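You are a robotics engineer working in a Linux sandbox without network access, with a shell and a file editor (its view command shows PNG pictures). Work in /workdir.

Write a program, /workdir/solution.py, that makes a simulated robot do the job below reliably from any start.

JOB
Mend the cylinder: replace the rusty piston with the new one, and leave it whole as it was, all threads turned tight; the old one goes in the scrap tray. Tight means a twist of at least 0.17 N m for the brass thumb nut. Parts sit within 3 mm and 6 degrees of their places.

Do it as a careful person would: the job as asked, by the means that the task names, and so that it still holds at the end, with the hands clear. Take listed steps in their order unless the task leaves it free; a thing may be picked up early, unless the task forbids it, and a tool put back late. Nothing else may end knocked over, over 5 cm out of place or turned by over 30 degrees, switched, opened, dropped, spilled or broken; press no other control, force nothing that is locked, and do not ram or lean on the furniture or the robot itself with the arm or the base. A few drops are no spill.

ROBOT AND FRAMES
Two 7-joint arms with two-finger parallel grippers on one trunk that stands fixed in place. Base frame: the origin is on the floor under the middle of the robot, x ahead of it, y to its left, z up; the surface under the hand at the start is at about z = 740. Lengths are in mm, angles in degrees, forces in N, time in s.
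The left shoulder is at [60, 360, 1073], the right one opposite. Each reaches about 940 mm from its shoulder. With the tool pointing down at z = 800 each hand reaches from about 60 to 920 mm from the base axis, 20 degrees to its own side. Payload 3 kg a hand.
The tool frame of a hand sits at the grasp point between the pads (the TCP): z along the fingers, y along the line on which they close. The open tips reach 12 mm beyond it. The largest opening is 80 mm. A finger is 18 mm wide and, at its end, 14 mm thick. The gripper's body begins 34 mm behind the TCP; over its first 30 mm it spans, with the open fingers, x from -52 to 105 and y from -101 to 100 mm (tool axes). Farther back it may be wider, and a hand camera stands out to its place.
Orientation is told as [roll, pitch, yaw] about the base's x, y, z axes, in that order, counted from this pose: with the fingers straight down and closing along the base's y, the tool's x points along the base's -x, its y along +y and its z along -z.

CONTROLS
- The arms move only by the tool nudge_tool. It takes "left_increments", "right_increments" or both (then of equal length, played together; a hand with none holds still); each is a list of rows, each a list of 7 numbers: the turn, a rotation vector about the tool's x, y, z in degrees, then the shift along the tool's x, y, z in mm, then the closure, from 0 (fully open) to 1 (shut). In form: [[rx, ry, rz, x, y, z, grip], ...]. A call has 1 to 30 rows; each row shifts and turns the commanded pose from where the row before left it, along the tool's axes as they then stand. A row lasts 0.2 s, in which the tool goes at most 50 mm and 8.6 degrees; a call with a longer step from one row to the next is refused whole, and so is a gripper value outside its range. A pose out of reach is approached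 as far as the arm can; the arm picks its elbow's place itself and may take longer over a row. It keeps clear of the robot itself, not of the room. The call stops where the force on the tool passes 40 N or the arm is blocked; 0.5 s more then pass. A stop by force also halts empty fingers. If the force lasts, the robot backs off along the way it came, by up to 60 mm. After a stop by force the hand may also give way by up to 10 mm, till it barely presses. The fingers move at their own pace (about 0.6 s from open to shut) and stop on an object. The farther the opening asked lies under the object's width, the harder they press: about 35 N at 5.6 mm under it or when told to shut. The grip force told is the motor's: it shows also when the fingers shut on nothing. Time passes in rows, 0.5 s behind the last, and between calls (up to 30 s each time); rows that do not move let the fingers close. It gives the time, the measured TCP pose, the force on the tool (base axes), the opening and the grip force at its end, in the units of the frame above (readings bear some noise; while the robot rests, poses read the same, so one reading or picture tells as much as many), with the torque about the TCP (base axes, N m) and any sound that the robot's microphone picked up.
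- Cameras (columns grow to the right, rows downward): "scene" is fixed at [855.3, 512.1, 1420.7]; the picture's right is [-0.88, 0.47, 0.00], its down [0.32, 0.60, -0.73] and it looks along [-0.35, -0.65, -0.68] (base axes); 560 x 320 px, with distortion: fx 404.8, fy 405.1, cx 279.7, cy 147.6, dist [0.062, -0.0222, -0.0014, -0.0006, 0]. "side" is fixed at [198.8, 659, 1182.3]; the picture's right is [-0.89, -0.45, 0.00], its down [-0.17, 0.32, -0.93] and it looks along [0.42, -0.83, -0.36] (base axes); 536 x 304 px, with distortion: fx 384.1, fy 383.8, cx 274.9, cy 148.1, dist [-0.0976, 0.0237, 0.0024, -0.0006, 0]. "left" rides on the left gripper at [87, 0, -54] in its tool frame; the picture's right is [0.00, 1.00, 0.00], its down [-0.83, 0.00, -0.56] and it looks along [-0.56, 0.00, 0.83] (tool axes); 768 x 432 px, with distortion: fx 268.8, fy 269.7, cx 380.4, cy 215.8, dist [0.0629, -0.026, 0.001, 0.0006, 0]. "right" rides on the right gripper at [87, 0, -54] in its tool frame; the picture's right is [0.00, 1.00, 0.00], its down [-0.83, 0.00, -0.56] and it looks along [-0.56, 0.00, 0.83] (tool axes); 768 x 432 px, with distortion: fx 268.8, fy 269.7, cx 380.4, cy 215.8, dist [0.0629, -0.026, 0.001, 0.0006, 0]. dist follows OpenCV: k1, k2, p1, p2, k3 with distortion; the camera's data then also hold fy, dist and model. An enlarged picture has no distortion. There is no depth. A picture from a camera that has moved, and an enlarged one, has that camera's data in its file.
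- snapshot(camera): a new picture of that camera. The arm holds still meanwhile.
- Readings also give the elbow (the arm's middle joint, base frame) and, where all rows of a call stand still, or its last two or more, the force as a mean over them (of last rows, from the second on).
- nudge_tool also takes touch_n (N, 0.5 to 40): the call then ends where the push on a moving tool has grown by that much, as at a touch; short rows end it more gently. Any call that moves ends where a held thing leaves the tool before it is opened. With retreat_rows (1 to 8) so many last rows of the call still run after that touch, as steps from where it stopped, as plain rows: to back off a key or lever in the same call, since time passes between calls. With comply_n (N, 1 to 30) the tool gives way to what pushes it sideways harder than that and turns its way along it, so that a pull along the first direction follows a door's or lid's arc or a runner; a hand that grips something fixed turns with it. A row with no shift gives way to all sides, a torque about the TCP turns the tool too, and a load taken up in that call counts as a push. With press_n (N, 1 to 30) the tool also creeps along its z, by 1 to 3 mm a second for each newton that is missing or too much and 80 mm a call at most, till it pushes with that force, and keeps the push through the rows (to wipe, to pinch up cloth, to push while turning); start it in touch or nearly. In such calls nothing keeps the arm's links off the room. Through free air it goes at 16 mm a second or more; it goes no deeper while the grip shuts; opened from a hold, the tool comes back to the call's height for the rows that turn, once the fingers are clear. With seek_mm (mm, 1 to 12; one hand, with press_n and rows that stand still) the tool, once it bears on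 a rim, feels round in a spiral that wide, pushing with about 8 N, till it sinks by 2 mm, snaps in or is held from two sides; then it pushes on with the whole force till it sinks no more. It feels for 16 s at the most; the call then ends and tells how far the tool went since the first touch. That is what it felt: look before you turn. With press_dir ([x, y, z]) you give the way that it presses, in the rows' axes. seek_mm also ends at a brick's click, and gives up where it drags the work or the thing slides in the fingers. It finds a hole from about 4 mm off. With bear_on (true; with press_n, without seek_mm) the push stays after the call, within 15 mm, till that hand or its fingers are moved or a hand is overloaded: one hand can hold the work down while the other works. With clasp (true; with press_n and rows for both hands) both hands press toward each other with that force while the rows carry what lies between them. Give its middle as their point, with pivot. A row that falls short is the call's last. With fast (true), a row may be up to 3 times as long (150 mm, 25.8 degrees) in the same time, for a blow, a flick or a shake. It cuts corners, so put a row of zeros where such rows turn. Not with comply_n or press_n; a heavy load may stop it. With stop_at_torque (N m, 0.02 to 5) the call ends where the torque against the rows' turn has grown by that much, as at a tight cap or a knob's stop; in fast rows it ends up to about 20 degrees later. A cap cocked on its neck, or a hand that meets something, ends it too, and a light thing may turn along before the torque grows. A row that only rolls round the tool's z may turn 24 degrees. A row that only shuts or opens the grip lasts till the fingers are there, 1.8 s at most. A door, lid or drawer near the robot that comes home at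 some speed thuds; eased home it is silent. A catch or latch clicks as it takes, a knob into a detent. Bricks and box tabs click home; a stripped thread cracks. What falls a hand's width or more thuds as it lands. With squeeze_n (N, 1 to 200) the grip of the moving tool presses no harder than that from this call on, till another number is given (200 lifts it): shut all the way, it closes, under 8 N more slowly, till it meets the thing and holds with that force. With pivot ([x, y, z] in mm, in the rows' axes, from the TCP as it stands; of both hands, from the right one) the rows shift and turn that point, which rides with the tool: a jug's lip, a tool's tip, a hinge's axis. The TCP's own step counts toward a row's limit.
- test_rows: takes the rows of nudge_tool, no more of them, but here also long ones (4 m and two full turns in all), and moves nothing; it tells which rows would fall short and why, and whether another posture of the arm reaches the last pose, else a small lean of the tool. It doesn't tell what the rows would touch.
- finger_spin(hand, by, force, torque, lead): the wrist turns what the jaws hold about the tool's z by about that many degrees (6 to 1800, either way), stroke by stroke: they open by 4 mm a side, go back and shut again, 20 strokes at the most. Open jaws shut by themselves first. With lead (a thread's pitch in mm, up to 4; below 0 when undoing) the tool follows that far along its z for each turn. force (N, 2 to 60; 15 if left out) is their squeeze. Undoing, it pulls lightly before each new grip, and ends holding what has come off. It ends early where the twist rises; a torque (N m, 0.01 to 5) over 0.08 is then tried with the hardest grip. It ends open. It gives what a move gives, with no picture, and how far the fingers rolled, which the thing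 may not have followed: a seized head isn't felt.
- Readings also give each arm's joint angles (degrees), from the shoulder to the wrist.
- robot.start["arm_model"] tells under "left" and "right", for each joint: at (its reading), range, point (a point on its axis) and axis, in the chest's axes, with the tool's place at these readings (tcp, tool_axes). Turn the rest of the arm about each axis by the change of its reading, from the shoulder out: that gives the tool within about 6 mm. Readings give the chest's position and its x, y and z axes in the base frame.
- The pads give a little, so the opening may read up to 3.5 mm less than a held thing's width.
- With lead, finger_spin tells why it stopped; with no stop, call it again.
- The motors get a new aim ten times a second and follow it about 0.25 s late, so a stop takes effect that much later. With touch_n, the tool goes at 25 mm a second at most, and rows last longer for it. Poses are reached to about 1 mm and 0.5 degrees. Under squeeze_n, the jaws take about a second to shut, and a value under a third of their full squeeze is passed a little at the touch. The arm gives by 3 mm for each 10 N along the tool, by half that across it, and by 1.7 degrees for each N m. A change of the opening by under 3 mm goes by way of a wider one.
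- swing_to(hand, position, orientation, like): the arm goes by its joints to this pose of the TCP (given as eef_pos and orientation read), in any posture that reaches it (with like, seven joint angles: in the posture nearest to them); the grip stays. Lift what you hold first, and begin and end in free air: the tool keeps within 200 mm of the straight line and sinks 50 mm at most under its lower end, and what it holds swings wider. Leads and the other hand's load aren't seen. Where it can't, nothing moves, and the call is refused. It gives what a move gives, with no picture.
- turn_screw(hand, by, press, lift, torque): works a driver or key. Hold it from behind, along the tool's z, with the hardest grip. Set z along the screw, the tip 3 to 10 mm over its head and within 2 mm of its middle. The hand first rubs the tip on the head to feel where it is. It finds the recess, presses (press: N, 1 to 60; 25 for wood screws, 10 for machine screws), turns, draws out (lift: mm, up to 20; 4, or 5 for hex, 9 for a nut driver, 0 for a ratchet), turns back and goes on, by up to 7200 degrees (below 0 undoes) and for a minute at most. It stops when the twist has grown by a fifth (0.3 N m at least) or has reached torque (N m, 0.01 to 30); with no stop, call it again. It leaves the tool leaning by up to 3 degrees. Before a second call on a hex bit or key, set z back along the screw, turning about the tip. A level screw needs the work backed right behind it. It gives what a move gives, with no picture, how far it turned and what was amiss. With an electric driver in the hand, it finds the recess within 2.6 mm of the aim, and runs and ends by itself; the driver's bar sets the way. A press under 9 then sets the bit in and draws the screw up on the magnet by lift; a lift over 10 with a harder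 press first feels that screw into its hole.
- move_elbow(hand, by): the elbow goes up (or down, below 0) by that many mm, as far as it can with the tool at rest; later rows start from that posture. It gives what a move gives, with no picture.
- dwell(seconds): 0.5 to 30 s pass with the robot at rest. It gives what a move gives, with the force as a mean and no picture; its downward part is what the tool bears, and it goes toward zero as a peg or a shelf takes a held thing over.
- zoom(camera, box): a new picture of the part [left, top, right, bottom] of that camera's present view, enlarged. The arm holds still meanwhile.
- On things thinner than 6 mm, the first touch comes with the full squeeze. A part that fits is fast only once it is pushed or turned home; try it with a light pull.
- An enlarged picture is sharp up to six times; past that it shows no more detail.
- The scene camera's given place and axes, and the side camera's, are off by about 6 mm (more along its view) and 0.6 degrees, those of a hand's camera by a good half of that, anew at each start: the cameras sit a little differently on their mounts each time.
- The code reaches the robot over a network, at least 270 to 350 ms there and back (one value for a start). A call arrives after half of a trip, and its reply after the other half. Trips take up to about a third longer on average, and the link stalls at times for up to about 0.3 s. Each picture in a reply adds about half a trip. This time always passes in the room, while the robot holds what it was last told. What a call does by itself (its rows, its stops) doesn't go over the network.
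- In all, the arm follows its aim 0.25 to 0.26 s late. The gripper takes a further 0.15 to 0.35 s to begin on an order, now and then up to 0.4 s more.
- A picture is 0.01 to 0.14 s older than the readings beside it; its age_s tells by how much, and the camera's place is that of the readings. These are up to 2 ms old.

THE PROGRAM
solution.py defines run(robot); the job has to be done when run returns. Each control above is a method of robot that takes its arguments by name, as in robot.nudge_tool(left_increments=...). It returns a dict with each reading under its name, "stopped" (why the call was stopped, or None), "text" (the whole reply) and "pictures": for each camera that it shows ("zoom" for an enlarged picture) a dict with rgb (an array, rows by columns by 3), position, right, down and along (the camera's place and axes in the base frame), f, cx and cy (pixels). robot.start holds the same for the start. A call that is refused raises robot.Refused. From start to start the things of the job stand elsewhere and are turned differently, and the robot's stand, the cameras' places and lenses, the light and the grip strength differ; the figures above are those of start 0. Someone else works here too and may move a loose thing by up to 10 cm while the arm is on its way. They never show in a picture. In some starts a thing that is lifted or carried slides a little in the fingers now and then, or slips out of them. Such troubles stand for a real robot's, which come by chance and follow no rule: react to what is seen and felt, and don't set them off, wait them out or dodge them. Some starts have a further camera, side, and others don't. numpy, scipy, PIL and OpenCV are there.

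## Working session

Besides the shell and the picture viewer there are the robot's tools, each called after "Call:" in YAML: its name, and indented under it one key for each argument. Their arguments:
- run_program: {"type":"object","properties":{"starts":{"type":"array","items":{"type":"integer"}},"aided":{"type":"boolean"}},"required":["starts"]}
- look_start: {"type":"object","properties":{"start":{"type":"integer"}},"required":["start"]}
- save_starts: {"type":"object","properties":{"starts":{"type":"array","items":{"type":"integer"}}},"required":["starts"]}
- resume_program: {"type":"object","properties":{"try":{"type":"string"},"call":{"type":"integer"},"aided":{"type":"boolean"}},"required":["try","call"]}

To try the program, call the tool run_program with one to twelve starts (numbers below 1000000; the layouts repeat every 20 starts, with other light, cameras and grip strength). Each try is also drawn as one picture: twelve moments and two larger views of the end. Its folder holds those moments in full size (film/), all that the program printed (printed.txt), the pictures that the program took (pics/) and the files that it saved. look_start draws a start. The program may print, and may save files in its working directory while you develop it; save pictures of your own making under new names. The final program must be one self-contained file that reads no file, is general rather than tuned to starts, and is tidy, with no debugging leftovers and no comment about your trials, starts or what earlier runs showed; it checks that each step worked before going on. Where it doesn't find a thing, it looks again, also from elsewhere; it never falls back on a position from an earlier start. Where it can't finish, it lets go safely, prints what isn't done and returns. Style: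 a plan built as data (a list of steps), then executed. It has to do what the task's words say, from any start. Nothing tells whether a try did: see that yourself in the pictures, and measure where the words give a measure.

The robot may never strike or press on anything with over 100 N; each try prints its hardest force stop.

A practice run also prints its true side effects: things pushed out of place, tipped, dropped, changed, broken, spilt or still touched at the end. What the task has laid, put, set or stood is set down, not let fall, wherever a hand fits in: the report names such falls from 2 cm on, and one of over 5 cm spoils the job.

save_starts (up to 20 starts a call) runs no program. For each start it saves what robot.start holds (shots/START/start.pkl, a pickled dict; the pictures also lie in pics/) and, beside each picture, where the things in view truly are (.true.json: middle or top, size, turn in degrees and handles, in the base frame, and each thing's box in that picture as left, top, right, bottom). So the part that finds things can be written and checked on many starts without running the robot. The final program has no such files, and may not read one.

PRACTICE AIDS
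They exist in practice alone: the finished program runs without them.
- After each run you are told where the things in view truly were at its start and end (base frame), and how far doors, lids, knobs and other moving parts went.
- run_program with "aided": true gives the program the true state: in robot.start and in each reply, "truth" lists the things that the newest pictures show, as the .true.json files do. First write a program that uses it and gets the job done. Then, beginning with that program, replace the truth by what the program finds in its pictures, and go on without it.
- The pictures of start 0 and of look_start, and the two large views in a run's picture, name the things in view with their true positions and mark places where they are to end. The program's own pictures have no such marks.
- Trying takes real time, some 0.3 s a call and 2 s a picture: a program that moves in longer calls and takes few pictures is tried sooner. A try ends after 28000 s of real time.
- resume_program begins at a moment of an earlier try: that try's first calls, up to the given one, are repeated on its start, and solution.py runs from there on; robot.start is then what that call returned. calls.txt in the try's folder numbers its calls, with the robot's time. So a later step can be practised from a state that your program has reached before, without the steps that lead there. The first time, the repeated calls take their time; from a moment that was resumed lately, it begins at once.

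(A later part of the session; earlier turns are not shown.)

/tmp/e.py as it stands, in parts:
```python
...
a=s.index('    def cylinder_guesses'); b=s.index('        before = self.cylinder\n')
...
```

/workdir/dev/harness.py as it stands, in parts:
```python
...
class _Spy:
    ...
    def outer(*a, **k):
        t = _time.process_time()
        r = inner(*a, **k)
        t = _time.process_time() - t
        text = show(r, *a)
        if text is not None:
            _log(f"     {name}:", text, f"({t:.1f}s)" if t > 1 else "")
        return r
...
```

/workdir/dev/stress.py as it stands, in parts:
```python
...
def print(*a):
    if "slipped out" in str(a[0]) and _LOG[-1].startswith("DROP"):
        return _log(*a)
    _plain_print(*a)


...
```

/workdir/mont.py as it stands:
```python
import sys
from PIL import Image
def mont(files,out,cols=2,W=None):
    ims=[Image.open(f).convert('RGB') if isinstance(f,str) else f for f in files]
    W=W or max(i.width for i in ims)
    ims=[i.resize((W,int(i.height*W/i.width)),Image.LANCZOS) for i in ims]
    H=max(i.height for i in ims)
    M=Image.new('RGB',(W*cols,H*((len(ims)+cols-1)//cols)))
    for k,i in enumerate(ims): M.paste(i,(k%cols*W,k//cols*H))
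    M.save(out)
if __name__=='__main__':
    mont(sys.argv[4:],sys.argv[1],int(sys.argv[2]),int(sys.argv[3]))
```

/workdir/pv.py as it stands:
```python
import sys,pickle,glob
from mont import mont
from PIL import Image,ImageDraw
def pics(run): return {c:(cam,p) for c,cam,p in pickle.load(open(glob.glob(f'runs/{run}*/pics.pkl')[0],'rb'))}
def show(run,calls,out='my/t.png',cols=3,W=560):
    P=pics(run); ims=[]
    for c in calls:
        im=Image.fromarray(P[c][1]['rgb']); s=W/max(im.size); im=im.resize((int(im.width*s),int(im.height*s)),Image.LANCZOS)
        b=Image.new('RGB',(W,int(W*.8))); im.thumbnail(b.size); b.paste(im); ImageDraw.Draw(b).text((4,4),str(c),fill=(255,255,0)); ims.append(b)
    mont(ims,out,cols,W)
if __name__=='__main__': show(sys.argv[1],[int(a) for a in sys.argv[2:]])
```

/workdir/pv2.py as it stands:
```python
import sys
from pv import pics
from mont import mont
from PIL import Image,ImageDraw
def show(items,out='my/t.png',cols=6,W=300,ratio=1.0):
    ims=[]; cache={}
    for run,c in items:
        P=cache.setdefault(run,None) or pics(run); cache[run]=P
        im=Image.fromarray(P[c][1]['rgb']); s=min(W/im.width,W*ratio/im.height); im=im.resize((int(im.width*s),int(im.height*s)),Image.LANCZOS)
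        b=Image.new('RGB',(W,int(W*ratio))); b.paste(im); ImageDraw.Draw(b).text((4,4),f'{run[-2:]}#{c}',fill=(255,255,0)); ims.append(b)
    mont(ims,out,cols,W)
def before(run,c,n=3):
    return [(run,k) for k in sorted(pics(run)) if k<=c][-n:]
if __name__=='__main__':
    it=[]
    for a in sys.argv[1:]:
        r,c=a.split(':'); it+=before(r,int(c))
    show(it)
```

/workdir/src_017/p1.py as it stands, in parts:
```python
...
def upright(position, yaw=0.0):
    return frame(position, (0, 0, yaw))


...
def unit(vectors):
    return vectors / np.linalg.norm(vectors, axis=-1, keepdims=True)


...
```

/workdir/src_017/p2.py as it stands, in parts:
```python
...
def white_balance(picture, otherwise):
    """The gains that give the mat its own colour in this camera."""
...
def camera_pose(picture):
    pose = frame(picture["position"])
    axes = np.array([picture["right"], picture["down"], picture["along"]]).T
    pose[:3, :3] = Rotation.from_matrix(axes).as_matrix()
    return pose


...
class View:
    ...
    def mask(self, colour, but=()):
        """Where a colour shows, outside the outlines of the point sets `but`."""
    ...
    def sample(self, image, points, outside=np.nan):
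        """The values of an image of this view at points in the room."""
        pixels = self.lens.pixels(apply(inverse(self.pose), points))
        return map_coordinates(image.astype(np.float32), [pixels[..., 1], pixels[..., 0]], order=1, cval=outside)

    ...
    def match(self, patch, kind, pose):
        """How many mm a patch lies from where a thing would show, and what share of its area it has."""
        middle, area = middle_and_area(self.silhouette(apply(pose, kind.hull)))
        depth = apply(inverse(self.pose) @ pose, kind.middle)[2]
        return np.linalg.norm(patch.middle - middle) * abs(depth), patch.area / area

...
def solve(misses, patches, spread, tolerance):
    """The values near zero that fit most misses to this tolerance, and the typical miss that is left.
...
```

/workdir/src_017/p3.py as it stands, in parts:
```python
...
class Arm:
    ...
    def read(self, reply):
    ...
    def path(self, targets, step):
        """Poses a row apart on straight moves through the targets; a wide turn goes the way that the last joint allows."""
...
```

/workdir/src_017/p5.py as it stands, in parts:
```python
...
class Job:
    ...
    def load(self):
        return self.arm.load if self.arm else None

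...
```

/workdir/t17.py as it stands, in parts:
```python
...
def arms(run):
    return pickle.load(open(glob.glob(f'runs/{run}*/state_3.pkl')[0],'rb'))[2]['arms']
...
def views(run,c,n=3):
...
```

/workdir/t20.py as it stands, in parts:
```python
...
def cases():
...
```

```bash
cd /workdir && for s in 100 101 102 104 105 106 113 115 119; do echo "== $s"; cut -c1-170 runs/017_start$s/printed.txt | uniq -c | head -30; done
```

```text
== 100
      1 DROP first nut at [-172.  -49.   47.]
      1 DROP second nut at [116. -12.  92.]
      1 DROP cover at [ 93.  -1. 140.]
      1 FOUND #145 cover at [148. -58.  15.] tilt 171/180 off 2.7
      1 FOUND #157 cover at [148. -58.  15.] tilt 171/180 off 4.0
      1 DROP rusty piston at [146.  96.  70.]
      1 FOUND #216 rusty piston at [108.  68.  47.] tilt 0/0 off 4.5
      1 Setback while trying to put the rusty piston in the tray: the rusty piston is not as it was last seen.
      1 FOUND #232 rusty piston at [108.  68.  47.] tilt 0/0 off 4.4
      1 Setback while trying to put the rusty piston in the tray: the rusty piston is not as it was last seen.
      1 FOUND #247 rusty piston at [108.  68.  47.] tilt 0/0 off 5.2
      1 DROP new piston at [-107.   38.  125.]
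      1 DROP first nut at [-99. -20. 103.]
      1 DROP second nut at [134. -19.  70.]
      1 Setback while trying to screw on the second nut: the second nut slipped out of the fingers.
      1 FINISHED at call 550
== 101
      1 DROP first nut at [-84.  90.  68.]
      1 FOUND #82 first nut at [-100.  110.    7.] tilt 180/180 off 0.5
      1 Setback while trying to take off the first nut: the first nut slipped out of the fingers.
      1 FOUND #103 first nut at [-98. 111.   7.] tilt 180/180 off 0.6
      1 Setback while trying to take off the first nut: the first nut is not as it was last seen.
      1 FOUND #120 first nut at [-142.  178.    7.] tilt 180/180 off 0.7
      1 Setback while trying to take off the first nut: the first nut slipped out of the fingers.
      1 FOUND #143 first nut at [-213.  207.    7.] tilt 180/180 off 0.8
      1 FOUND #155 first nut at [-213.  207.    7.] tilt 180/180 off 0.6
      1 DROP cover at [ 86. -75.  97.]
      1 FOUND #258 cover at [ 51. -95.  19.] tilt 10/13 off 1.9
      1 DROP rusty piston at [-76.  11. 149.]
      1 FOUND #308 rusty piston at [-16.   5. 127.] tilt 0/0 off 3.5
      1 FOUND #321 rusty piston at [-16.   5. 127.] tilt 0/8 off 7.1
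      1 Setback while trying to put the rusty piston in the tray: the rusty piston is not as it was last seen.
      1 FOUND #335 rusty piston at [-16.   5. 127.] tilt 0/0 off 2.0
      1 DROP new piston at [  35. -165.   52.]
      1 DROP cover at [ 44. -38. 150.]
      1 FOUND #430 cover at [ 88. -76.  21.] tilt 31/146 off 19.7
      1 Setback while trying to fit the cover: the fingers missed the cover.
      1 FOUND #451 cover at [ 88. -76.  21.] tilt 31/34 off 1.0
      1 Setback while trying to fit the cover: no hand can get at the cover.
      1 FOUND #463 cover at [ 88. -76.  21.] tilt 31/146 off 19.6
      1 Setback while trying to fit the cover: the fingers missed the cover.
      1 FOUND #484 cover at [ 88. -76.  21.] tilt 31/146 off 20.0
      1 Setback while trying to fit the cover: the fingers missed the cover.
      1 FOUND #505 cover at [ 88. -76.  21.] tilt 31/34 off 0.9
      1 Setback while trying to fit the cover: no hand can get at the cover.
      1 FOUND #517 cover at [ 88. -76.  21.] tilt 31/33 off 0.8
      1 Setback while trying to fit the cover: no hand can get at the cover.
== 102
      1 DROP first nut at [-64. -49. 115.]
      1 FOUND #80 first nut at [-44.   0. 109.] tilt 0/0 off 1.7
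      1 DROP second nut at [149.  -7.  48.]
      1 DROP cover at [ 76.   5. 141.]
      1 FOUND #169 cover at [16. 79. 16.] tilt 159/180 off 4.7
      1 FOUND #181 cover at [16. 79. 16.] tilt 159/180 off 3.7
      1 Setback while trying to take off the cover: no hand can get at the cover.
      1 FOUND #191 cover at [16. 79. 16.] tilt 159/180 off 3.7
      1 FOUND #203 cover at [16. 79. 16.] tilt 159/180 off 3.7
      1 Setback while trying to take off the cover: no hand can get at the cover.
      1 FOUND #213 cover at [16. 79. 16.] tilt 159/180 off 4.7
      1 FOUND #225 cover at [16. 79. 16.] tilt 159/180 off 4.7
      1 Setback while trying to take off the cover: no hand can get at the cover.
      1 FOUND #235 cover at [16. 79. 16.] tilt 159/180 off 4.7
      1 FOUND #247 cover at [16. 79. 16.] tilt 159/180 off 4.7
      1 Setback while trying to take off the cover: no hand can get at the cover.
      1 FOUND #257 cover at [16. 79. 16.] tilt 159/180 off 4.7
      1 FOUND #269 cover at [16. 79. 16.] tilt 159/180 off 4.7
      1 Setback while trying to take off the cover: no hand can get at the cover.
      1 FOUND #279 cover at [16. 79. 16.] tilt 159/180 off 4.7
      1 FOUND #291 cover at [16. 79. 16.] tilt 159/180 off 4.7
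      1 Setback while trying to take off the cover: no hand can get at the cover.
      1 FOUND #301 cover at [16. 79. 16.] tilt 159/180 off 4.7
      1 FOUND #313 cover at [16. 79. 16.] tilt 159/180 off 3.7
      1 Setback while trying to take off the cover: no hand can get at the cover.
      1 Not done from take off the cover
== 104
      1 DROP first nut at [-160.   -6.   46.]
      1 DROP second nut at [131. -66.  66.]
      1 DROP cover at [-129.    4.  119.]
      1 FOUND #147 cover at [-74.  -1.  58.] tilt 70/113 off 74.2
      1 Setback while trying to take off the cover: no hand can get at the cover.
      1 FOUND #165 cover at [-74.  -1.  58.] tilt 70/109 off 20.0
      1 Setback while trying to take off the cover: the fingers missed the cover.
      1 FOUND #191 cover at [-74.  -1.  58.] tilt 70/109 off 20.0
      1 Setback while trying to take off the cover: the fingers missed the cover.
      1 FOUND #218 cover at [-74.  -1.  58.] tilt 70/109 off 20.4
      1 Setback while trying to take off the cover: the cover is not as it was last seen.
      1 NOT FOUND cover ([508.0, -55.0, 810.0], 70, -100.0)
      1 Setback while trying to take off the cover: the cover is nowhere to be seen.
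      1 NOT FOUND cover ([508.0, -55.0, 810.0], 70, -100.0)
      1 Setback while trying to take off the cover: the cover is nowhere to be seen.
      1 NOT FOUND cover ([508.0, -55.0, 810.0], 70, -100.0)
      1 Setback while trying to take off the cover: the cover is nowhere to be seen.
      1 Not done from take off the cover
== 105
      1 DROP first nut at [-91.   3. 114.]
      2 Setback while trying to take off the first nut: the first nut is not as it was last seen.
      1 DROP second nut at [169. -30.  68.]
      1 DROP cover at [ 35. -12. 146.]
      1 FOUND #202 cover at [ 0.  1. 89.] tilt 0/26 off 5.0
      1 Setback while trying to take off the cover: the fingers missed the cover.
      1 FOUND #222 cover at [ 0.  1. 89.] tilt 0/0 off 1.7
      1 DROP rusty piston at [-95.  26. 125.]
      1 FOUND #263 rusty piston at [-55.  84.  22.] tilt 113/114 off 1.2
      1 FOUND #288 rusty piston at [-292.   82.   17.] tilt 101/100 off 1.2
      1 DROP new piston at [-26. -25. 146.]
      1 FOUND #313 new piston at [ -60. -132.   13.] tilt 103/103 off 1.1
      1 DROP cover at [ 38. -40. 146.]
      1 FOUND #405 cover at [  61. -132.   13.] tilt 180/180 off 3.0
      1 Setback while trying to fit the cover: the cover slipped out of the fingers.
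      1 DROP first nut at [-43.  -0. 146.]
      1 FOUND #486 first nut at [-52.  46.  23.] tilt 180/180 off 0.6
      1 Setback while trying to screw on the first nut: no hand can get at the first nut.
      1 FOUND #498 first nut at [-52.  46.  23.] tilt 180/180 off 0.6
      1 Setback while trying to screw on the first nut: no hand can get at the first nut.
      1 FOUND #510 first nut at [-52.  46.  23.] tilt 180/180 off 0.7
      1 Setback while trying to screw on the first nut: no hand can get at the first nut.
      1 FOUND #522 first nut at [-52.  46.  23.] tilt 180/180 off 0.6
      1 Setback while trying to screw on the first nut: no hand can get at the first nut.
      1 FOUND #534 first nut at [-52.  46.  23.] tilt 180/180 off 0.6
      1 Setback while trying to screw on the first nut: no hand can get at the first nut.
      1 FOUND #546 first nut at [-52.  46.  23.] tilt 180/180 off 0.6
      1 Setback while trying to screw on the first nut: no hand can get at the first nut.
      1 FOUND #558 first nut at [-52.  46.  23.] tilt 180/180 off 0.7
      1 Setback while trying to screw on the first nut: no hand can get at the first nut.
== 106
      1 DROP first nut at [ 23.  28. 147.]
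      1 FOUND #80 first nut at [-18.  11. 104.] tilt 7/0 off 2.1
      1 DROP second nut at [ 81.   1. 124.]
      1 FOUND #139 second nut at [ 44.   0. 109.] tilt 0/0 off 1.4
      1 DROP rusty piston at [ 17.   5. 147.]
      1 NOT FOUND rusty piston ([541.0, 241.0, 833.0], 0, -100.0)
      1 Setback while trying to put the rusty piston in the tray: the rusty piston is nowhere to be seen.
      1 FOUND #256 rusty piston at [ 0.  0. 81.] tilt 0/127 off 38.2
      1 FOUND #268 rusty piston at [ 0.  0. 81.] tilt 0/48 off 37.9
      1 Setback while trying to put the rusty piston in the tray: the rusty piston is not as it was last seen.
      1 FOUND #281 rusty piston at [ 0.  0. 81.] tilt 0/47 off 38.3
      1 FOUND #293 rusty piston at [ 0.  0. 81.] tilt 0/47 off 37.5
      1 Setback while trying to put the rusty piston in the tray: the rusty piston is not as it was last seen.
      1 NOT FOUND rusty piston ([541.0, 241.0, 833.0], 0, -100.0)
      1 Setback while trying to put the rusty piston in the tray: the rusty piston is nowhere to be seen.
      1 FOUND #344 rusty piston at [ 0.  0. 81.] tilt 0/48 off 37.9
      1 FOUND #356 rusty piston at [ 0.  0. 81.] tilt 0/47 off 38.2
      1 Setback while trying to put the rusty piston in the tray: the rusty piston is not as it was last seen.
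      1 NOT FOUND rusty piston ([541.0, 241.0, 833.0], 0, -100.0)
      1 Setback while trying to put the rusty piston in the tray: the rusty piston is nowhere to be seen.
      1 NOT FOUND rusty piston ([541.0, 241.0, 833.0], 0, -100.0)
      1 Setback while trying to put the rusty piston in the tray: the rusty piston is nowhere to be seen.
      1 Not done from put the rusty piston in the tray
== 113
      1 DROP first nut at [-145.  -43.   67.]
      1 DROP second nut at [101.  -4. 115.]
      1 FOUND #124 second nut at [ 44.  -0. 109.] tilt 0/0 off 1.5
      1 DROP cover at [176.  18.  75.]
      1 DROP rusty piston at [192.  79.  69.]
      1 FOUND #217 rusty piston at [157.  64.  47.] tilt 0/0 off 6.0
      1 Setback while trying to put the rusty piston in the tray: the rusty piston is not as it was last seen.
      1 FOUND #233 rusty piston at [157.  64.  47.] tilt 0/0 off 4.8
      1 DROP first nut at [-74. -12. 121.]
      1 FOUND #335 first nut at [-104.  -13.   13.] tilt 90/92 off 0.7
      1 DROP second nut at [ 44.  -0. 146.]
      1 FOUND #424 second nut at [ 30.  -1. 109.] tilt 90/88 off 1.0
      1 FINISHED at call 543
== 115
      1 DROP first nut at [-75.  43. 115.]
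      1 FOUND #80 first nut at [-43.   0. 109.] tilt 0/0 off 1.4
      1 DROP second nut at [130. -65.  59.]
      1 DROP cover at [ 36. -16. 146.]
      1 FOUND #164 cover at [ 1. -1. 89.] tilt 0/6 off 1.0
      1 DROP rusty piston at [-19.  -0. 147.]
      1 NOT FOUND rusty piston ([527.0, 44.0, 836.0], 9, -78.0)
      1 Setback while trying to put the rusty piston in the tray: the rusty piston is nowhere to be seen.
      1 NOT FOUND rusty piston ([527.0, 44.0, 836.0], 9, -78.0)
      1 Setback while trying to put the rusty piston in the tray: the rusty piston is nowhere to be seen.
      1 NOT FOUND rusty piston ([527.0, 44.0, 836.0], 9, -78.0)
      1 Setback while trying to put the rusty piston in the tray: the rusty piston is nowhere to be seen.
      1 NOT FOUND rusty piston ([527.0, 44.0, 836.0], 9, -78.0)
      1 Setback while trying to put the rusty piston in the tray: the rusty piston is nowhere to be seen.
      1 FOUND #430 rusty piston at [ 6.  0. 84.] tilt 9/25 off 33.4
      1 Setback while trying to put the rusty piston in the tray: the rusty piston is not as it was last seen.
      1 NOT FOUND rusty piston ([527.0, 44.0, 836.0], 9, -78.0)
      1 Setback while trying to put the rusty piston in the tray: the rusty piston is nowhere to be seen.
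      1 FOUND #493 rusty piston at [ 6.  0. 84.] tilt 9/26 off 34.4
      1 Setback while trying to put the rusty piston in the tray: the rusty piston is not as it was last seen.
      1 Not done from put the rusty piston in the tray
== 119
      1 DROP first nut at [-121.   -0.   87.]
      1 FOUND #79 first nut at [-110.   -0.    7.] tilt 180/180 off 0.8
      1 DROP second nut at [-87. -82.  89.]
      1 DROP cover at [-152.  -31.   98.]
      1 FOUND #208 cover at [-112.  -90.   19.] tilt 24/154 off 20.1
      1 Setback while trying to take off the cover: no hand can get at the cover.
      1 FOUND #220 cover at [-112.  -90.   19.] tilt 24/26 off 1.4
      1 Setback while trying to take off the cover: no hand can get at the cover.
      1 FOUND #232 cover at [-112.  -90.   19.] tilt 24/26 off 1.1
      1 Setback while trying to take off the cover: no hand can get at the cover.
      1 FOUND #244 cover at [-112.  -90.   19.] tilt 24/154 off 20.0
      1 Setback while trying to take off the cover: no hand can get at the cover.
      1 FOUND #256 cover at [-112.  -90.   19.] tilt 24/26 off 1.3
      1 Setback while trying to take off the cover: no hand can get at the cover.
      1 FOUND #268 cover at [-112.  -90.   19.] tilt 24/154 off 19.9
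      1 Setback while trying to take off the cover: no hand can get at the cover.
      1 FOUND #280 cover at [-112.  -90.   19.] tilt 24/26 off 1.2
      1 Setback while trying to take off the cover: no hand can get at the cover.
      1 Not done from take off the cover
```

```bash
cd /workdir && python3 pv2.py 017_start100:216 017_start113:217 017_start106:256 017_start115:430 017_start105:202 017_start102:169 017_start104:165 017_start119:220 017_start101:451 017_start101:321
```

```text
(no output)
```

View /workdir/my/t.png

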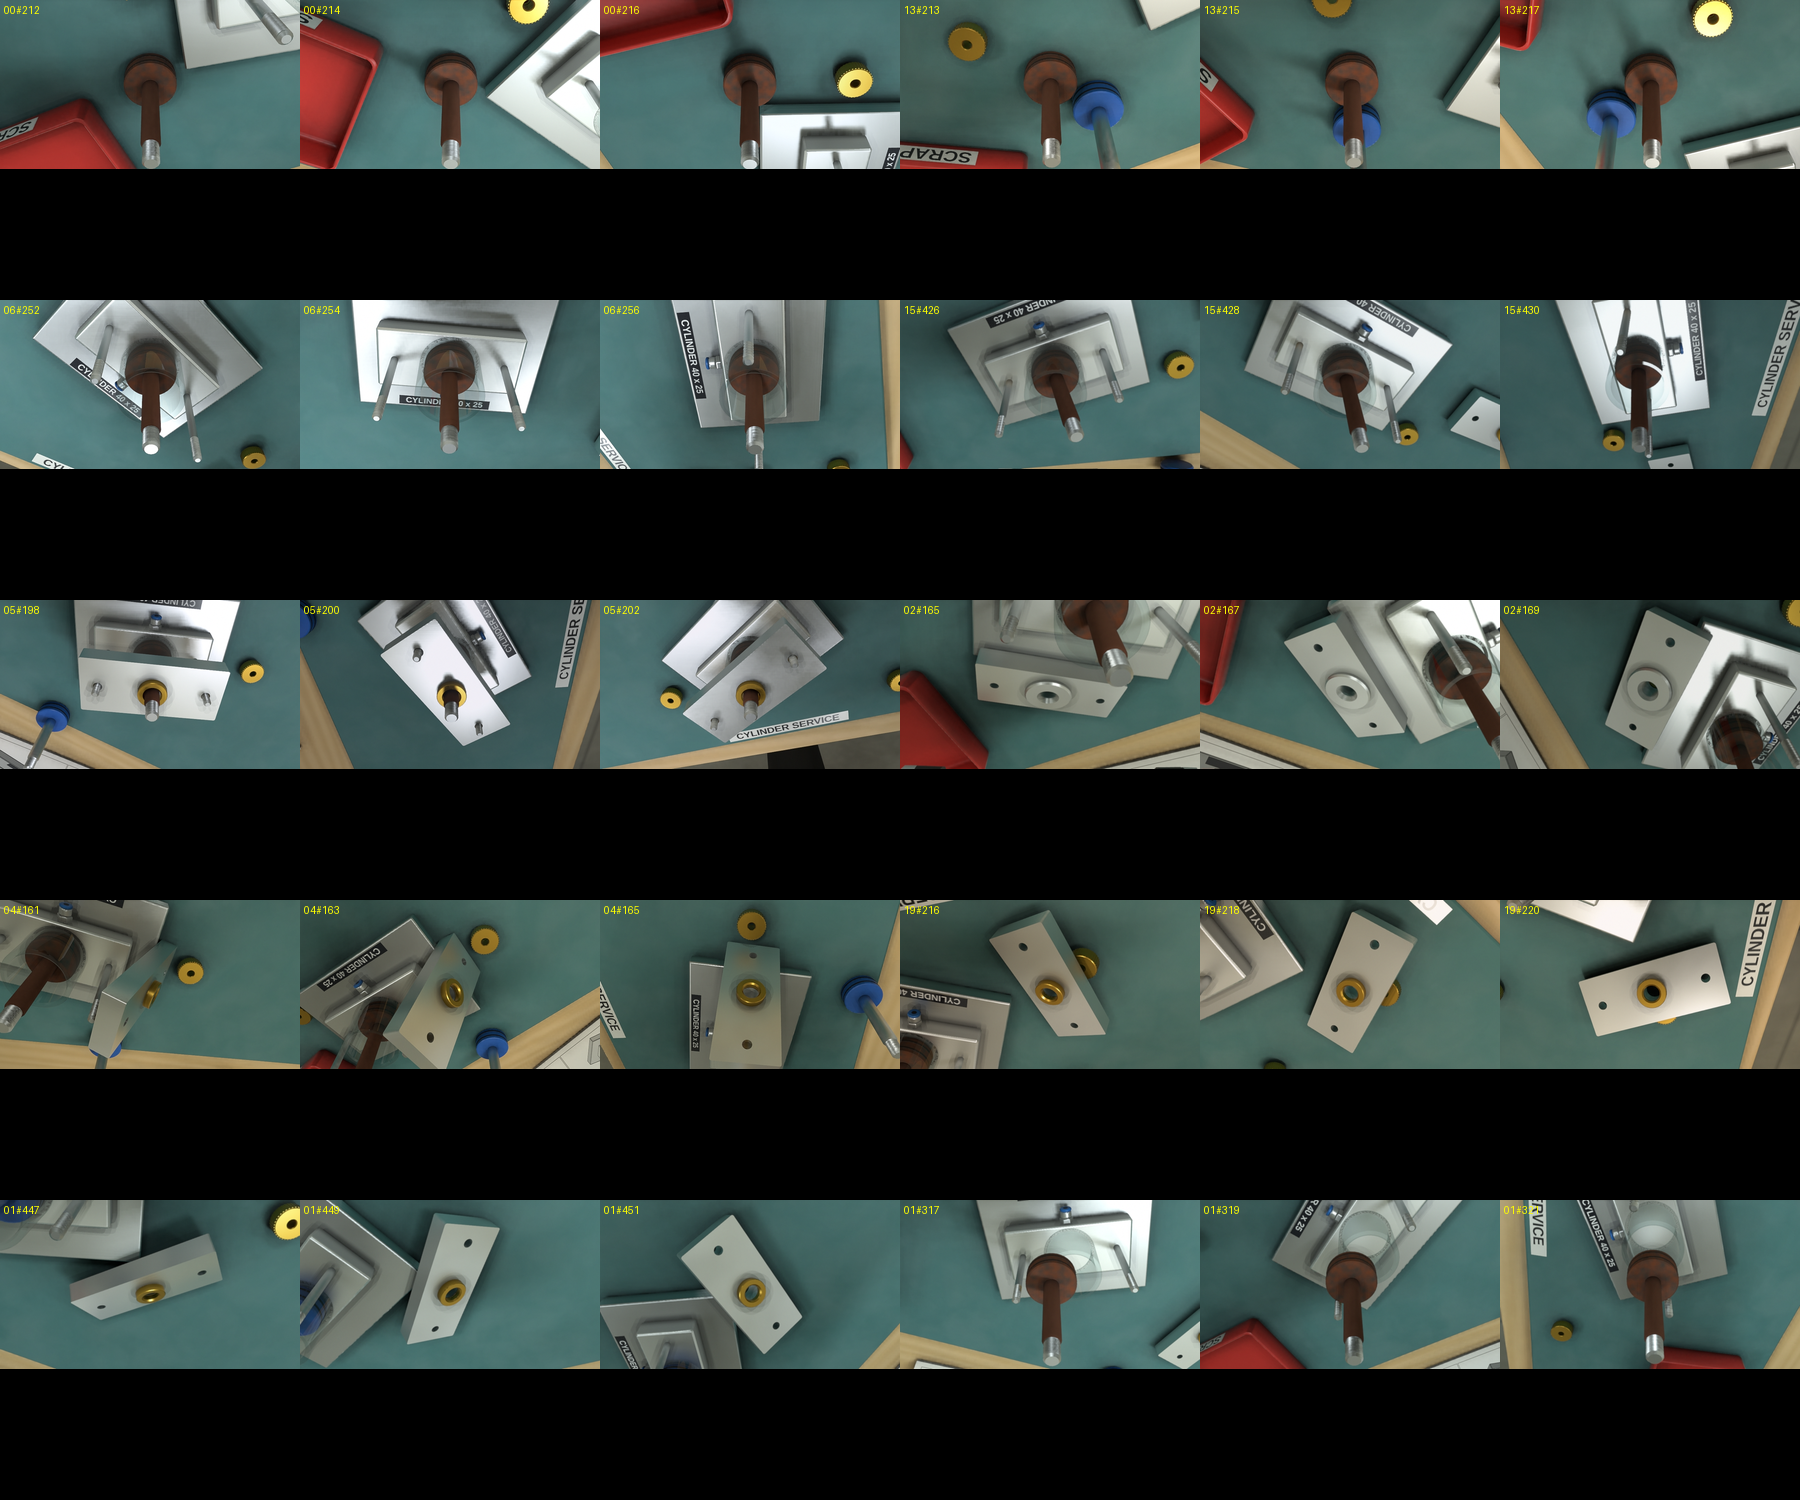

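```bash
cd /workdir && cat > t26.py <<'E'
from t17 import *
rows=[]
for run,c in (('017_start100',216),('017_start113',217),('017_start106',256),('017_start115',430),('017_start101',321),('017_start105',263)):
    row=[]
    for v in views(run,c):
        h,w=v.rgb.shape[:2]; s=slice(0,h),slice(w//2-150,w//2+150)
        m=v.mask('rust'); im=v.rgb.copy(); 
        im2=np.dstack([np.clip(v.warm*600,0,255),m*120,np.clip(v.yellow*600,0,255)]).astype(np.uint8)
        row+=[im[s],im2[s]]
    rows.append(np.hstack(row))
    print(run,[t for t in v.truth if 'rusty' in t['name']][:1])
Image.fromarray(np.vstack(rows)).resize((1400,int(1400*sum(r.shape[0] for r in rows)/rows[0].shape[1]))).save('my/t.png')
E
python3 t26.py
```

```text
017_start100 [{'name': 'rusty piston', 'centre': [566.0, -86.0, 799.0], 'size': [39.0, 39.0, 94.0], 'yaw': -101.0, 'tilt': 0, 'foot_top_z': [752.0, 846.0]}]
017_start113 [{'name': 'rusty piston', 'centre': [616.0, -135.0, 799.0], 'size': [39.0, 39.0, 94.0], 'yaw': -92.0, 'tilt': 0, 'foot_top_z': [752.0, 846.0]}]
017_start106 [{'name': 'rusty piston', 'centre': [541.0, 241.0, 833.0], 'size': [39.0, 39.0, 94.0], 'yaw': -100.0, 'tilt': 0, 'foot_top_z': [786.0, 880.0]}]
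017_start115 [{'name': 'rusty piston', 'centre': [527.0, 44.0, 836.0], 'size': [39.0, 39.0, 94.0], 'yaw': -78.0, 'tilt': 9, 'foot_top_z': [786.0, 885.0]}]
017_start101 [{'name': 'rusty piston', 'centre': [667.0, -8.0, 879.0], 'size': [39.0, 39.0, 94.0], 'yaw': -66.0, 'tilt': 0, 'foot_top_z': [832.0, 926.0]}]
017_start105 [{'name': 'rusty piston', 'centre': [500.0, -78.0, 774.0], 'size': [39.0, 39.0, 94.0], 'yaw': -27.0, 'tilt': 113, 'foot_top_z': [733.0, 816.0]}]
```

View /workdir/my/t.png

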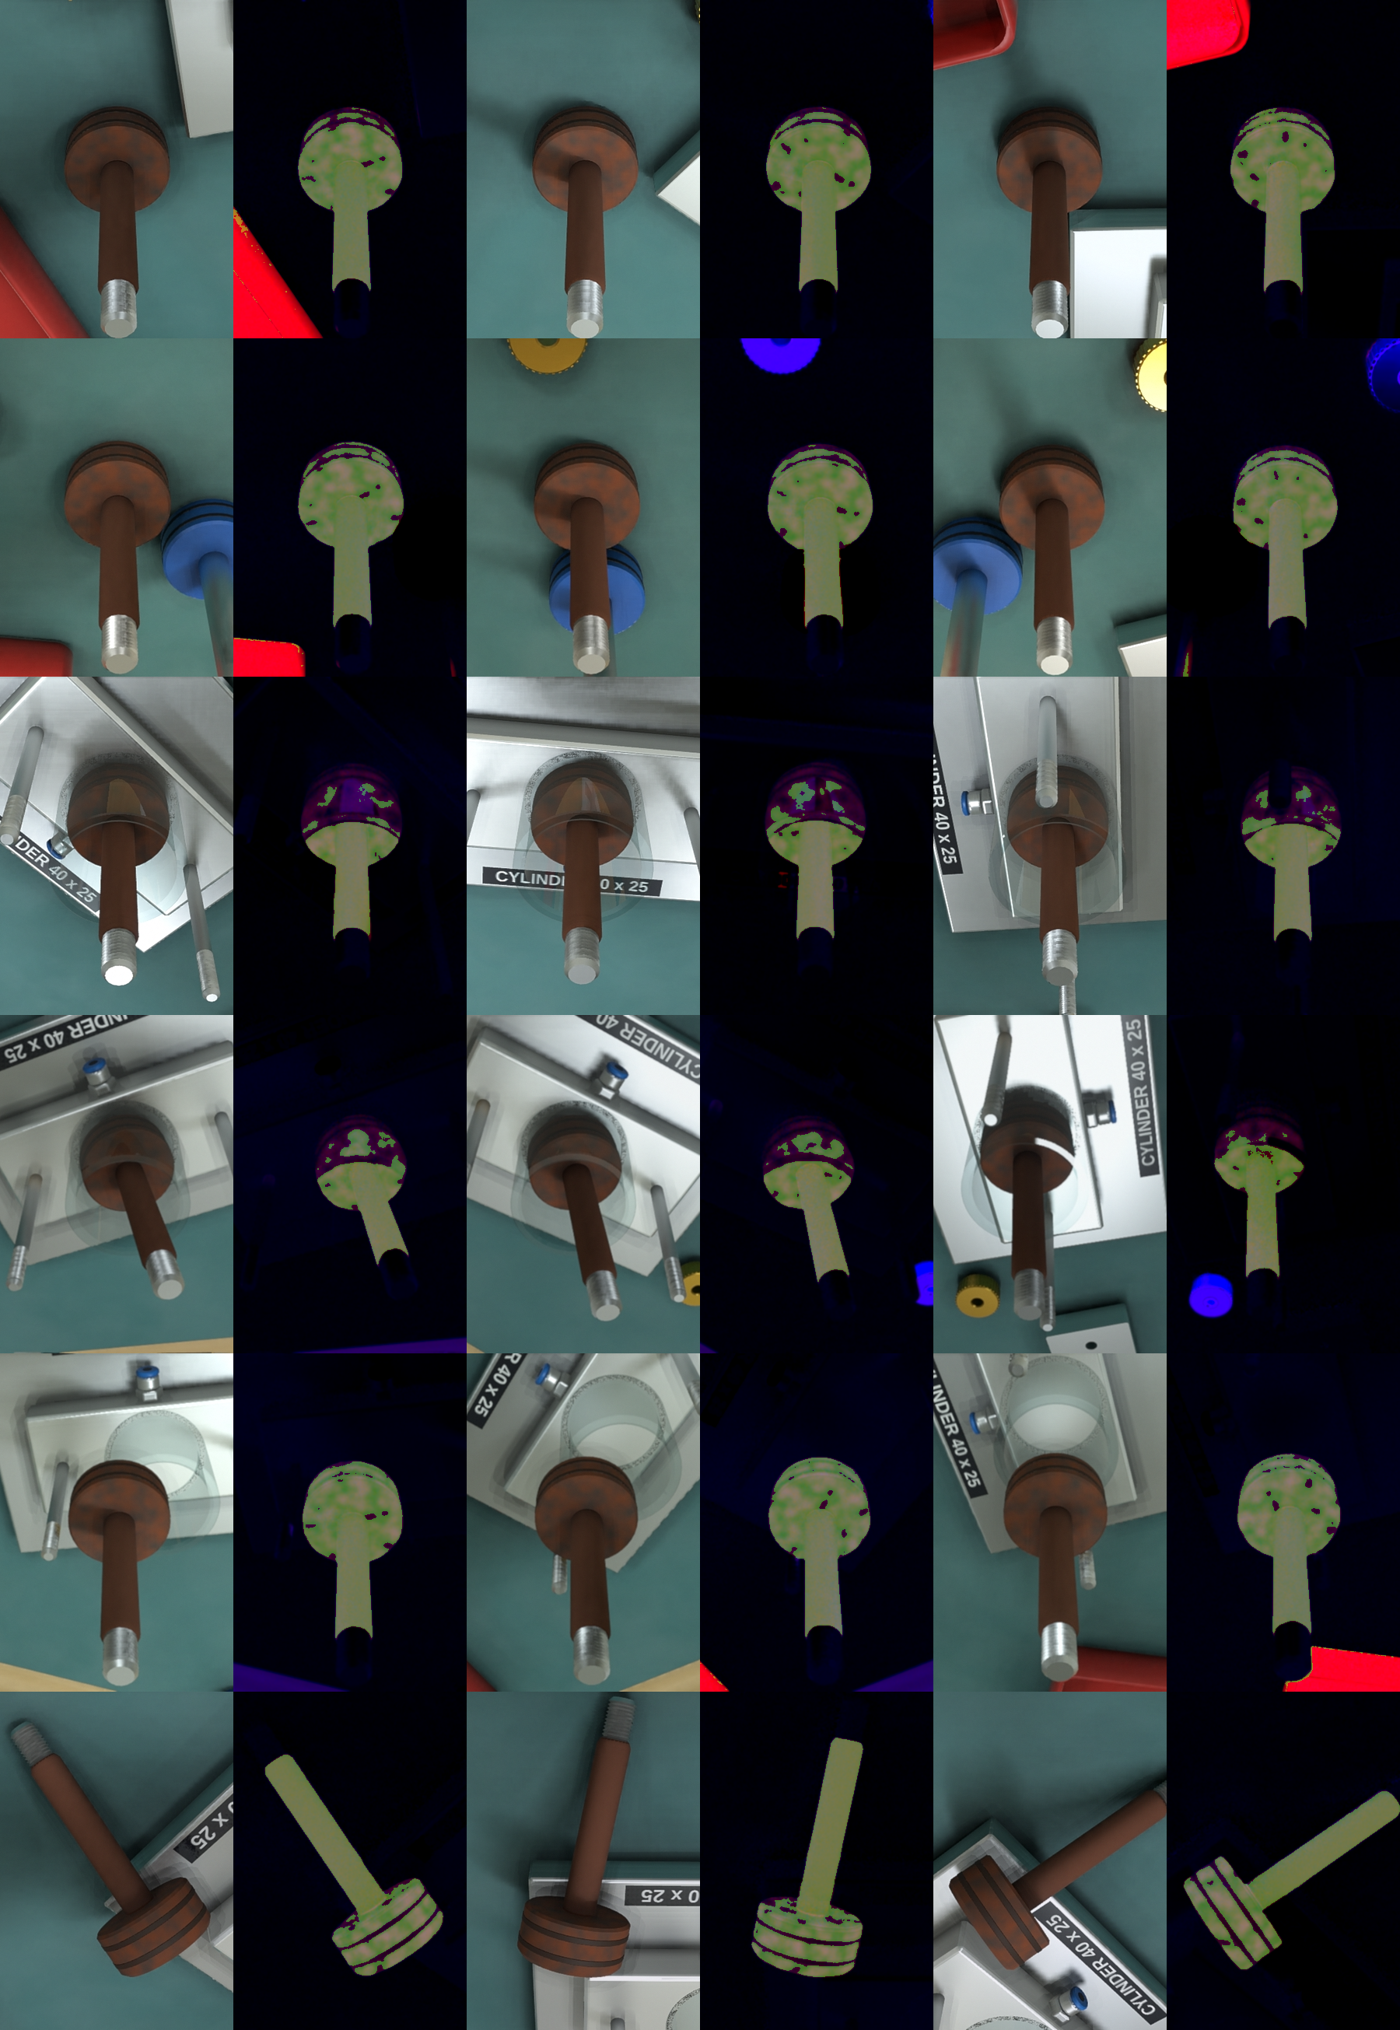

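```bash
cd /workdir && cat > t26.py <<'E'
from t17 import *
def truepose(t,axis=None):
    return upright((*t['centre'][:2],t['centre'][2]-47))
for run,c in (('017_start106',256),('017_start115',430),('017_start100',216),('017_start102',169),('017_start104',165)):
    for v in views(run,c):
        t=[t for t in v.truth if 'rusty' in t['name']]
        if not t: continue
        p=truepose(t[0]); d=unit((v.pose[:3,3]-p[:3,3])*(1,1,0))
        pts=np.array([p[:3,3]+d*r+(0,0,z)+np.cross(d,(0,0,1))*a for r,z in ((17,4),(17,10),(17,14),(12,17),(15,17)) for a in (-7,-3,0,3,7)])
        q=lambda im:np.nanpercentile(v.sample(im,pts),(10,50,90))
        print(run[-3:],'warm',q(v.warm),'yellow',q(v.yellow),'light',q(v.light))
rows=[]
for run,c in (('017_start106',256),('017_start115',430),('017_start100',216),('017_start113',217),('017_start105',263),('017_start100',205),('017_start106',200),('017_start119',30)):
    row=[]
    for v in views(run,c):
        w,y=v.warm,v.yellow
        m=(w>0.04)&(w<0.36)&(y>0.02)&(y<0.3)&(y<1.4*w)
        im=v.rgb.copy(); im[m]=(255,0,255); im[v.mask('rust')>0]=(0,255,0)
        row+=[cv2.resize(im,(600,338))]
    rows.append(np.hstack(row))
Image.fromarray(np.vstack(rows)).resize((1300,1950)).save('my/t.png')
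E
python3 t26.py
```

```text
106 warm [0.04 0.08 0.11] yellow [0.06 0.09 0.15] light [45.02 53.16 65.61]
106 warm [0.03 0.08 0.12] yellow [0.05 0.07 0.14] light [44.   57.75 81.5 ]
106 warm [-0.03  0.02  0.09] yellow [0.02 0.06 0.09] light [ 44.55  58.08 149.31]
115 warm [0.01 0.07 0.14] yellow [0.04 0.07 0.13] light [34.13 38.31 47.89]
115 warm [0.03 0.1  0.15] yellow [0.05 0.08 0.11] light [34.45 46.91 51.39]
115 warm [0.01 0.08 0.1 ] yellow [0.02 0.06 0.07] light [32.87 38.93 86.02]
100 warm [0.08 0.15 0.2 ] yellow [0.08 0.1  0.15] light [30.   47.65 52.78]
100 warm [0.08 0.16 0.19] yellow [0.08 0.11 0.13] light [31.34 62.69 76.2 ]
100 warm [0.11 0.15 0.18] yellow [0.08 0.1  0.13] light [18.25 29.43 63.89]
102 warm [nan nan nan] yellow [nan nan nan] light [nan nan nan]
102 warm [-0.07 -0.02  0.06] yellow [0.03 0.05 0.08] light [33.16 60.32 94.34]
102 warm [0.04 0.11 0.29] yellow [0.08 0.11 0.15] light [14.19 24.84 37.44]
104 warm [-0.    0.09  0.14] yellow [0.05 0.12 0.16] light [26.59 30.   48.35]
104 warm [-0.1   0.04  0.14] yellow [0.05 0.09 0.13] light [19.61 26.51 34.89]
104 warm [-0.    0.    0.03] yellow [0.07 0.08 0.12] light [ 50.46 128.5  131.01]
numpy/lib/_nanfunctions_impl.py:1406: RuntimeWarning: All-NaN slice encountered
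  return _nanquantile_unchecked(
Traceback (most recent call last):
  File "/workdir/t26.py", line 15, in <module>
    for v in views(run,c):
             ~~~~~^^^^^^^
  File "/workdir/t17.py", line 16, in views
    g=white_balance(P[w[-1]][1],A[cam]['gains'])
                      ~^^^^
IndexError: list index out of range
```

View /workdir/my/t.png

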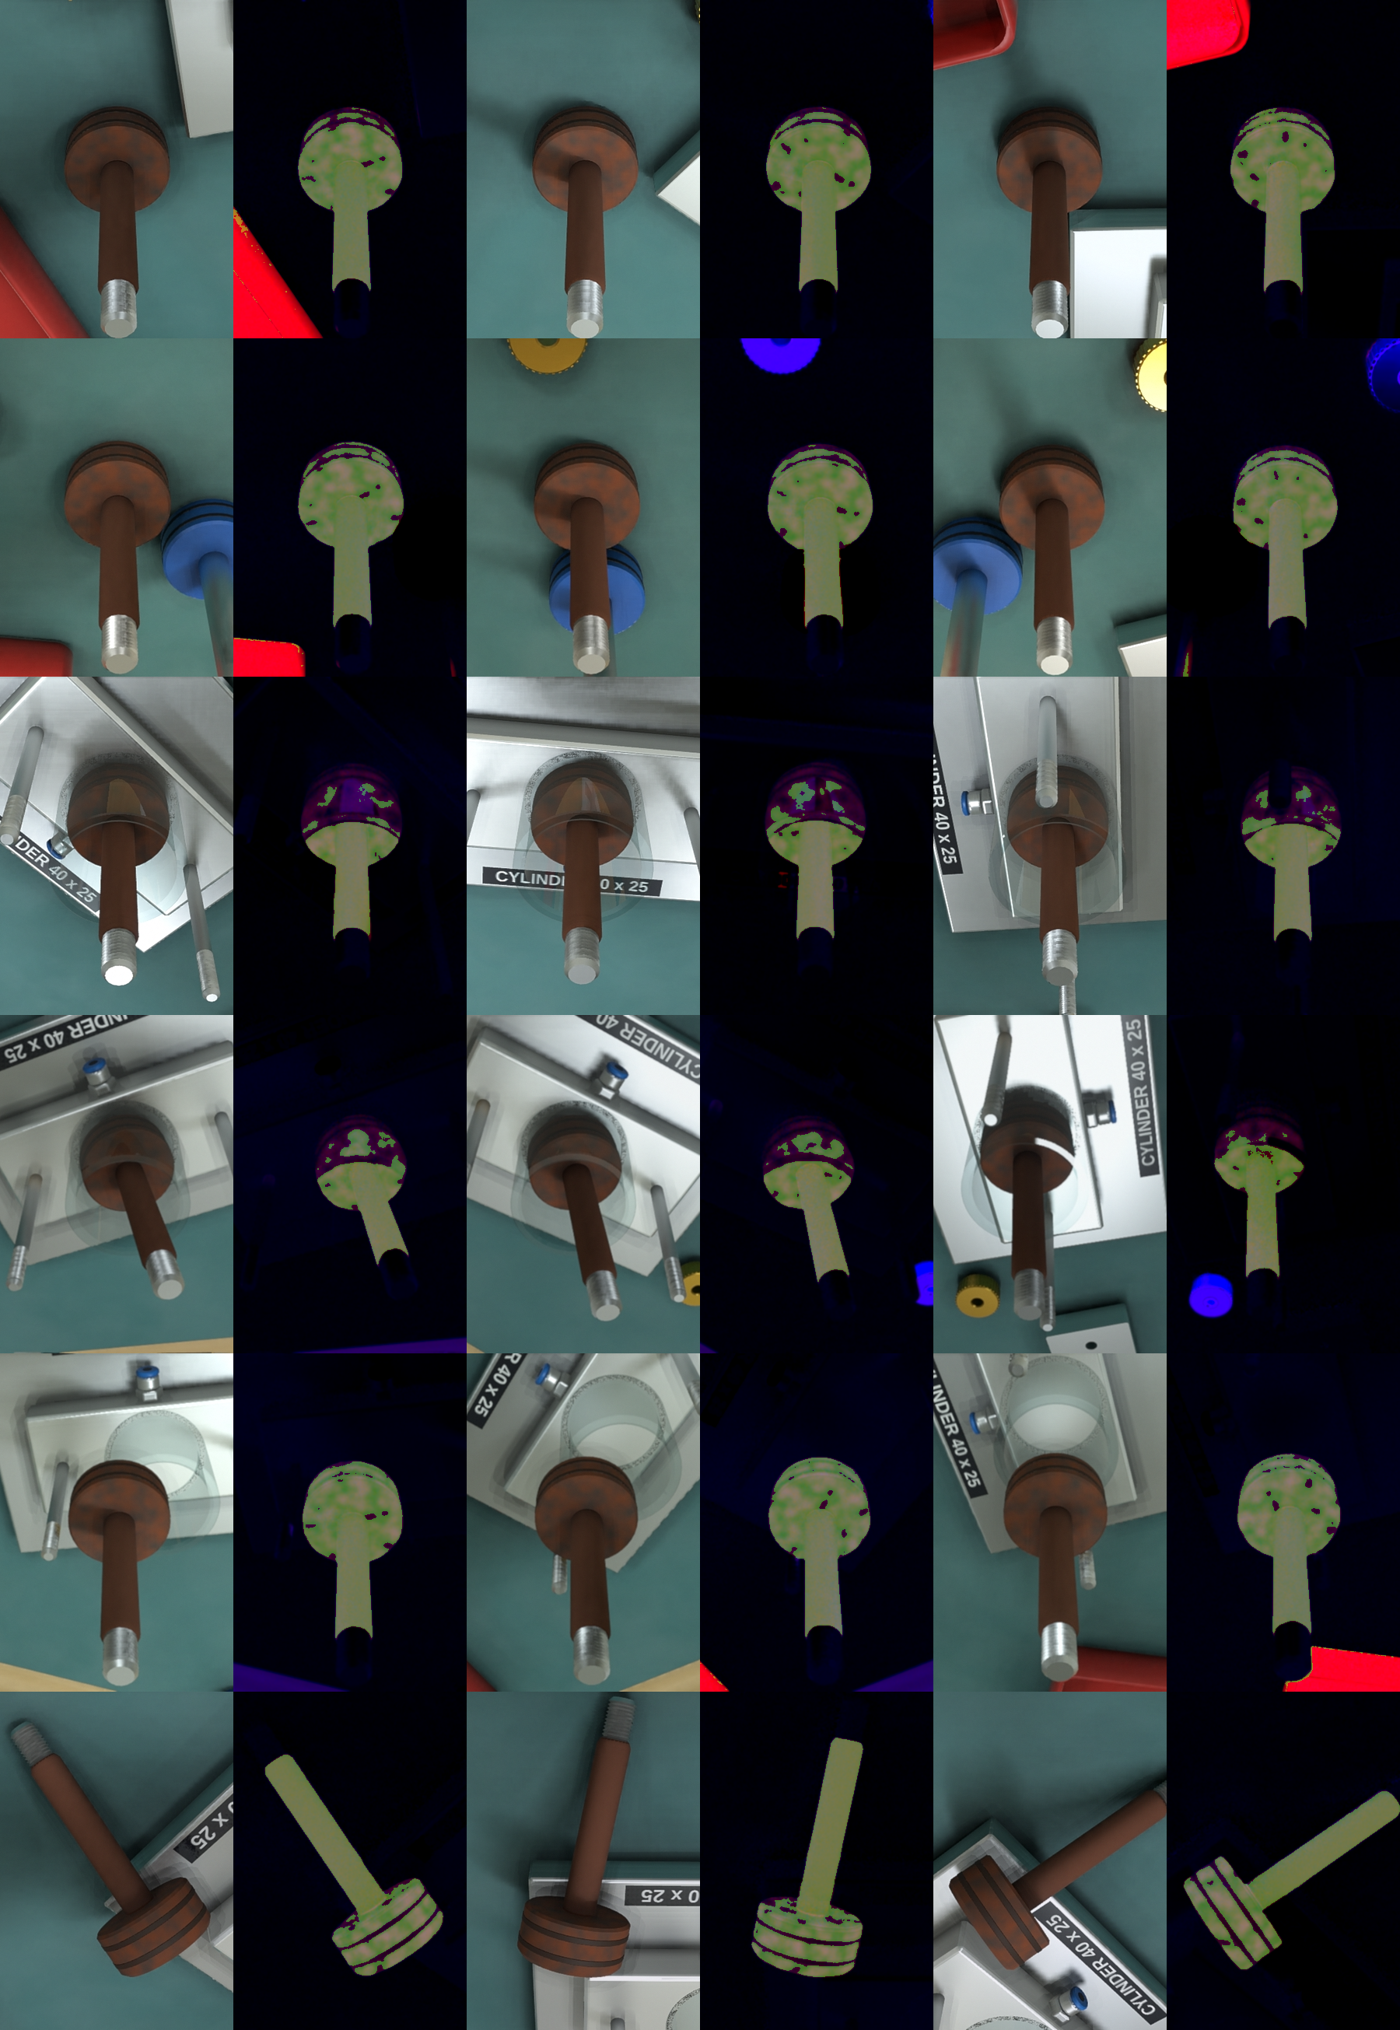

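```bash
cd /workdir && cat > mkcases.py <<'E'
# all three-view examinations in aided runs -> cases.pkl
from t17 import *
import t17,os
NAMES={'brass thumb nut':'NUT','cylinder cover':'COVER','rusty piston':'RUSTY_PISTON','new piston':'NEW_PISTON'}
out=pickle.load(open('cases.pkl','rb')) if os.path.exists('cases.pkl') else []
have={c['run'] for c in out}
for f in sorted(glob.glob('runs/01[24679]*/log.txt')+glob.glob('runs/018*/log.txt')+glob.glob('runs/02*/log.txt')):
    run=f.split('/')[1]
    if run in have or not os.path.exists(f'runs/{run}/state_3.pkl'): continue
    L=open(f).read().split('\n'); P=pics(run); A=arms(run); zooms=[]; seen={}; name=None
    cyl=pickle.load(open(f'runs/{run}/state_3.pkl','rb'))[2]['bench']['cylinder']
    for i,l in enumerate(L):
        m=re.match(r'\s+#(\d+) (zoom|snapshot)',l)
        if m: zooms=(zooms+[int(m[1])])[-3:] if m[2]=='zoom' else []
        m=re.match(r'\s+candidates: (first nut|second nut|cover|rusty piston|new piston)',l)
        if m: name=m[1]
        if name and len(zooms)==3 and (l.startswith('     measure:') or l.startswith('     settle: cover')) and zooms[2]-zooms[0]<=6:
            tn={'first nut':'brass thumb nut','second nut':'brass thumb nut','cover':'cylinder cover'}.get(name,name)
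            ps=[P[k] for k in zooms]; zs=zooms; zooms=[]
            cam=ps[0][0]; w=[j for j in sorted(P) if j<zs[0] and P[j][0]==cam and np.any(P[j][1].get('dist',0))]
            g=white_balance(P[w[-1]][1],A[cam]['gains']) if w else A[cam]['gains']
            M=np.zeros((3,3)); V=np.zeros(3)
            for _,p in ps:
                r=np.array(p['along']); a=np.eye(3)-np.outer(r,r); M+=a; V+=a@(camera_pose(p)@A[cam]['correction'])[:3,3]
            pt=np.linalg.solve(M,V)
            ts=[t for _,p in ps for t in p['truth'] or [] if t['name']==tn and 'centre' in t]
            if not ts: continue
            t=min(ts,key=lambda t:np.linalg.norm(t['centre']-pt))
            if np.linalg.norm(t['centre']-pt)>70: continue
            key=(tn,tuple(t['centre'])); seen[key]=seen.get(key,0)+1
            if seen[key]>(1 if t['tilt']<1 and t['centre'][2]<800 else 2): continue
            out.append(dict(run=run,call=zs[-1],kind=NAMES[tn],truth=t,point=pt,gains=g,corr=A[cam]['correction'],cyl=cyl,
                 pics=[{**{k:v for k,v in p.items() if k!='truth'}} for _,p in ps],all=ps[-1][1]['truth']))
pickle.dump(out,open('cases.pkl','wb'))
import collections; print(collections.Counter(c['kind'] for c in out))
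E
time python3 mkcases.py; ls -la cases.pkl; nproc
```

```text
Counter({'NUT': 114, 'NEW_PISTON': 51, 'RUSTY_PISTON': 40, 'COVER': 35})
-rw-r--r-- 1 agent agent 722328194 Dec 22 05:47 cases.pkl
2
real	0m13.328s
user	0m8.142s
sys	0m3.958s
```

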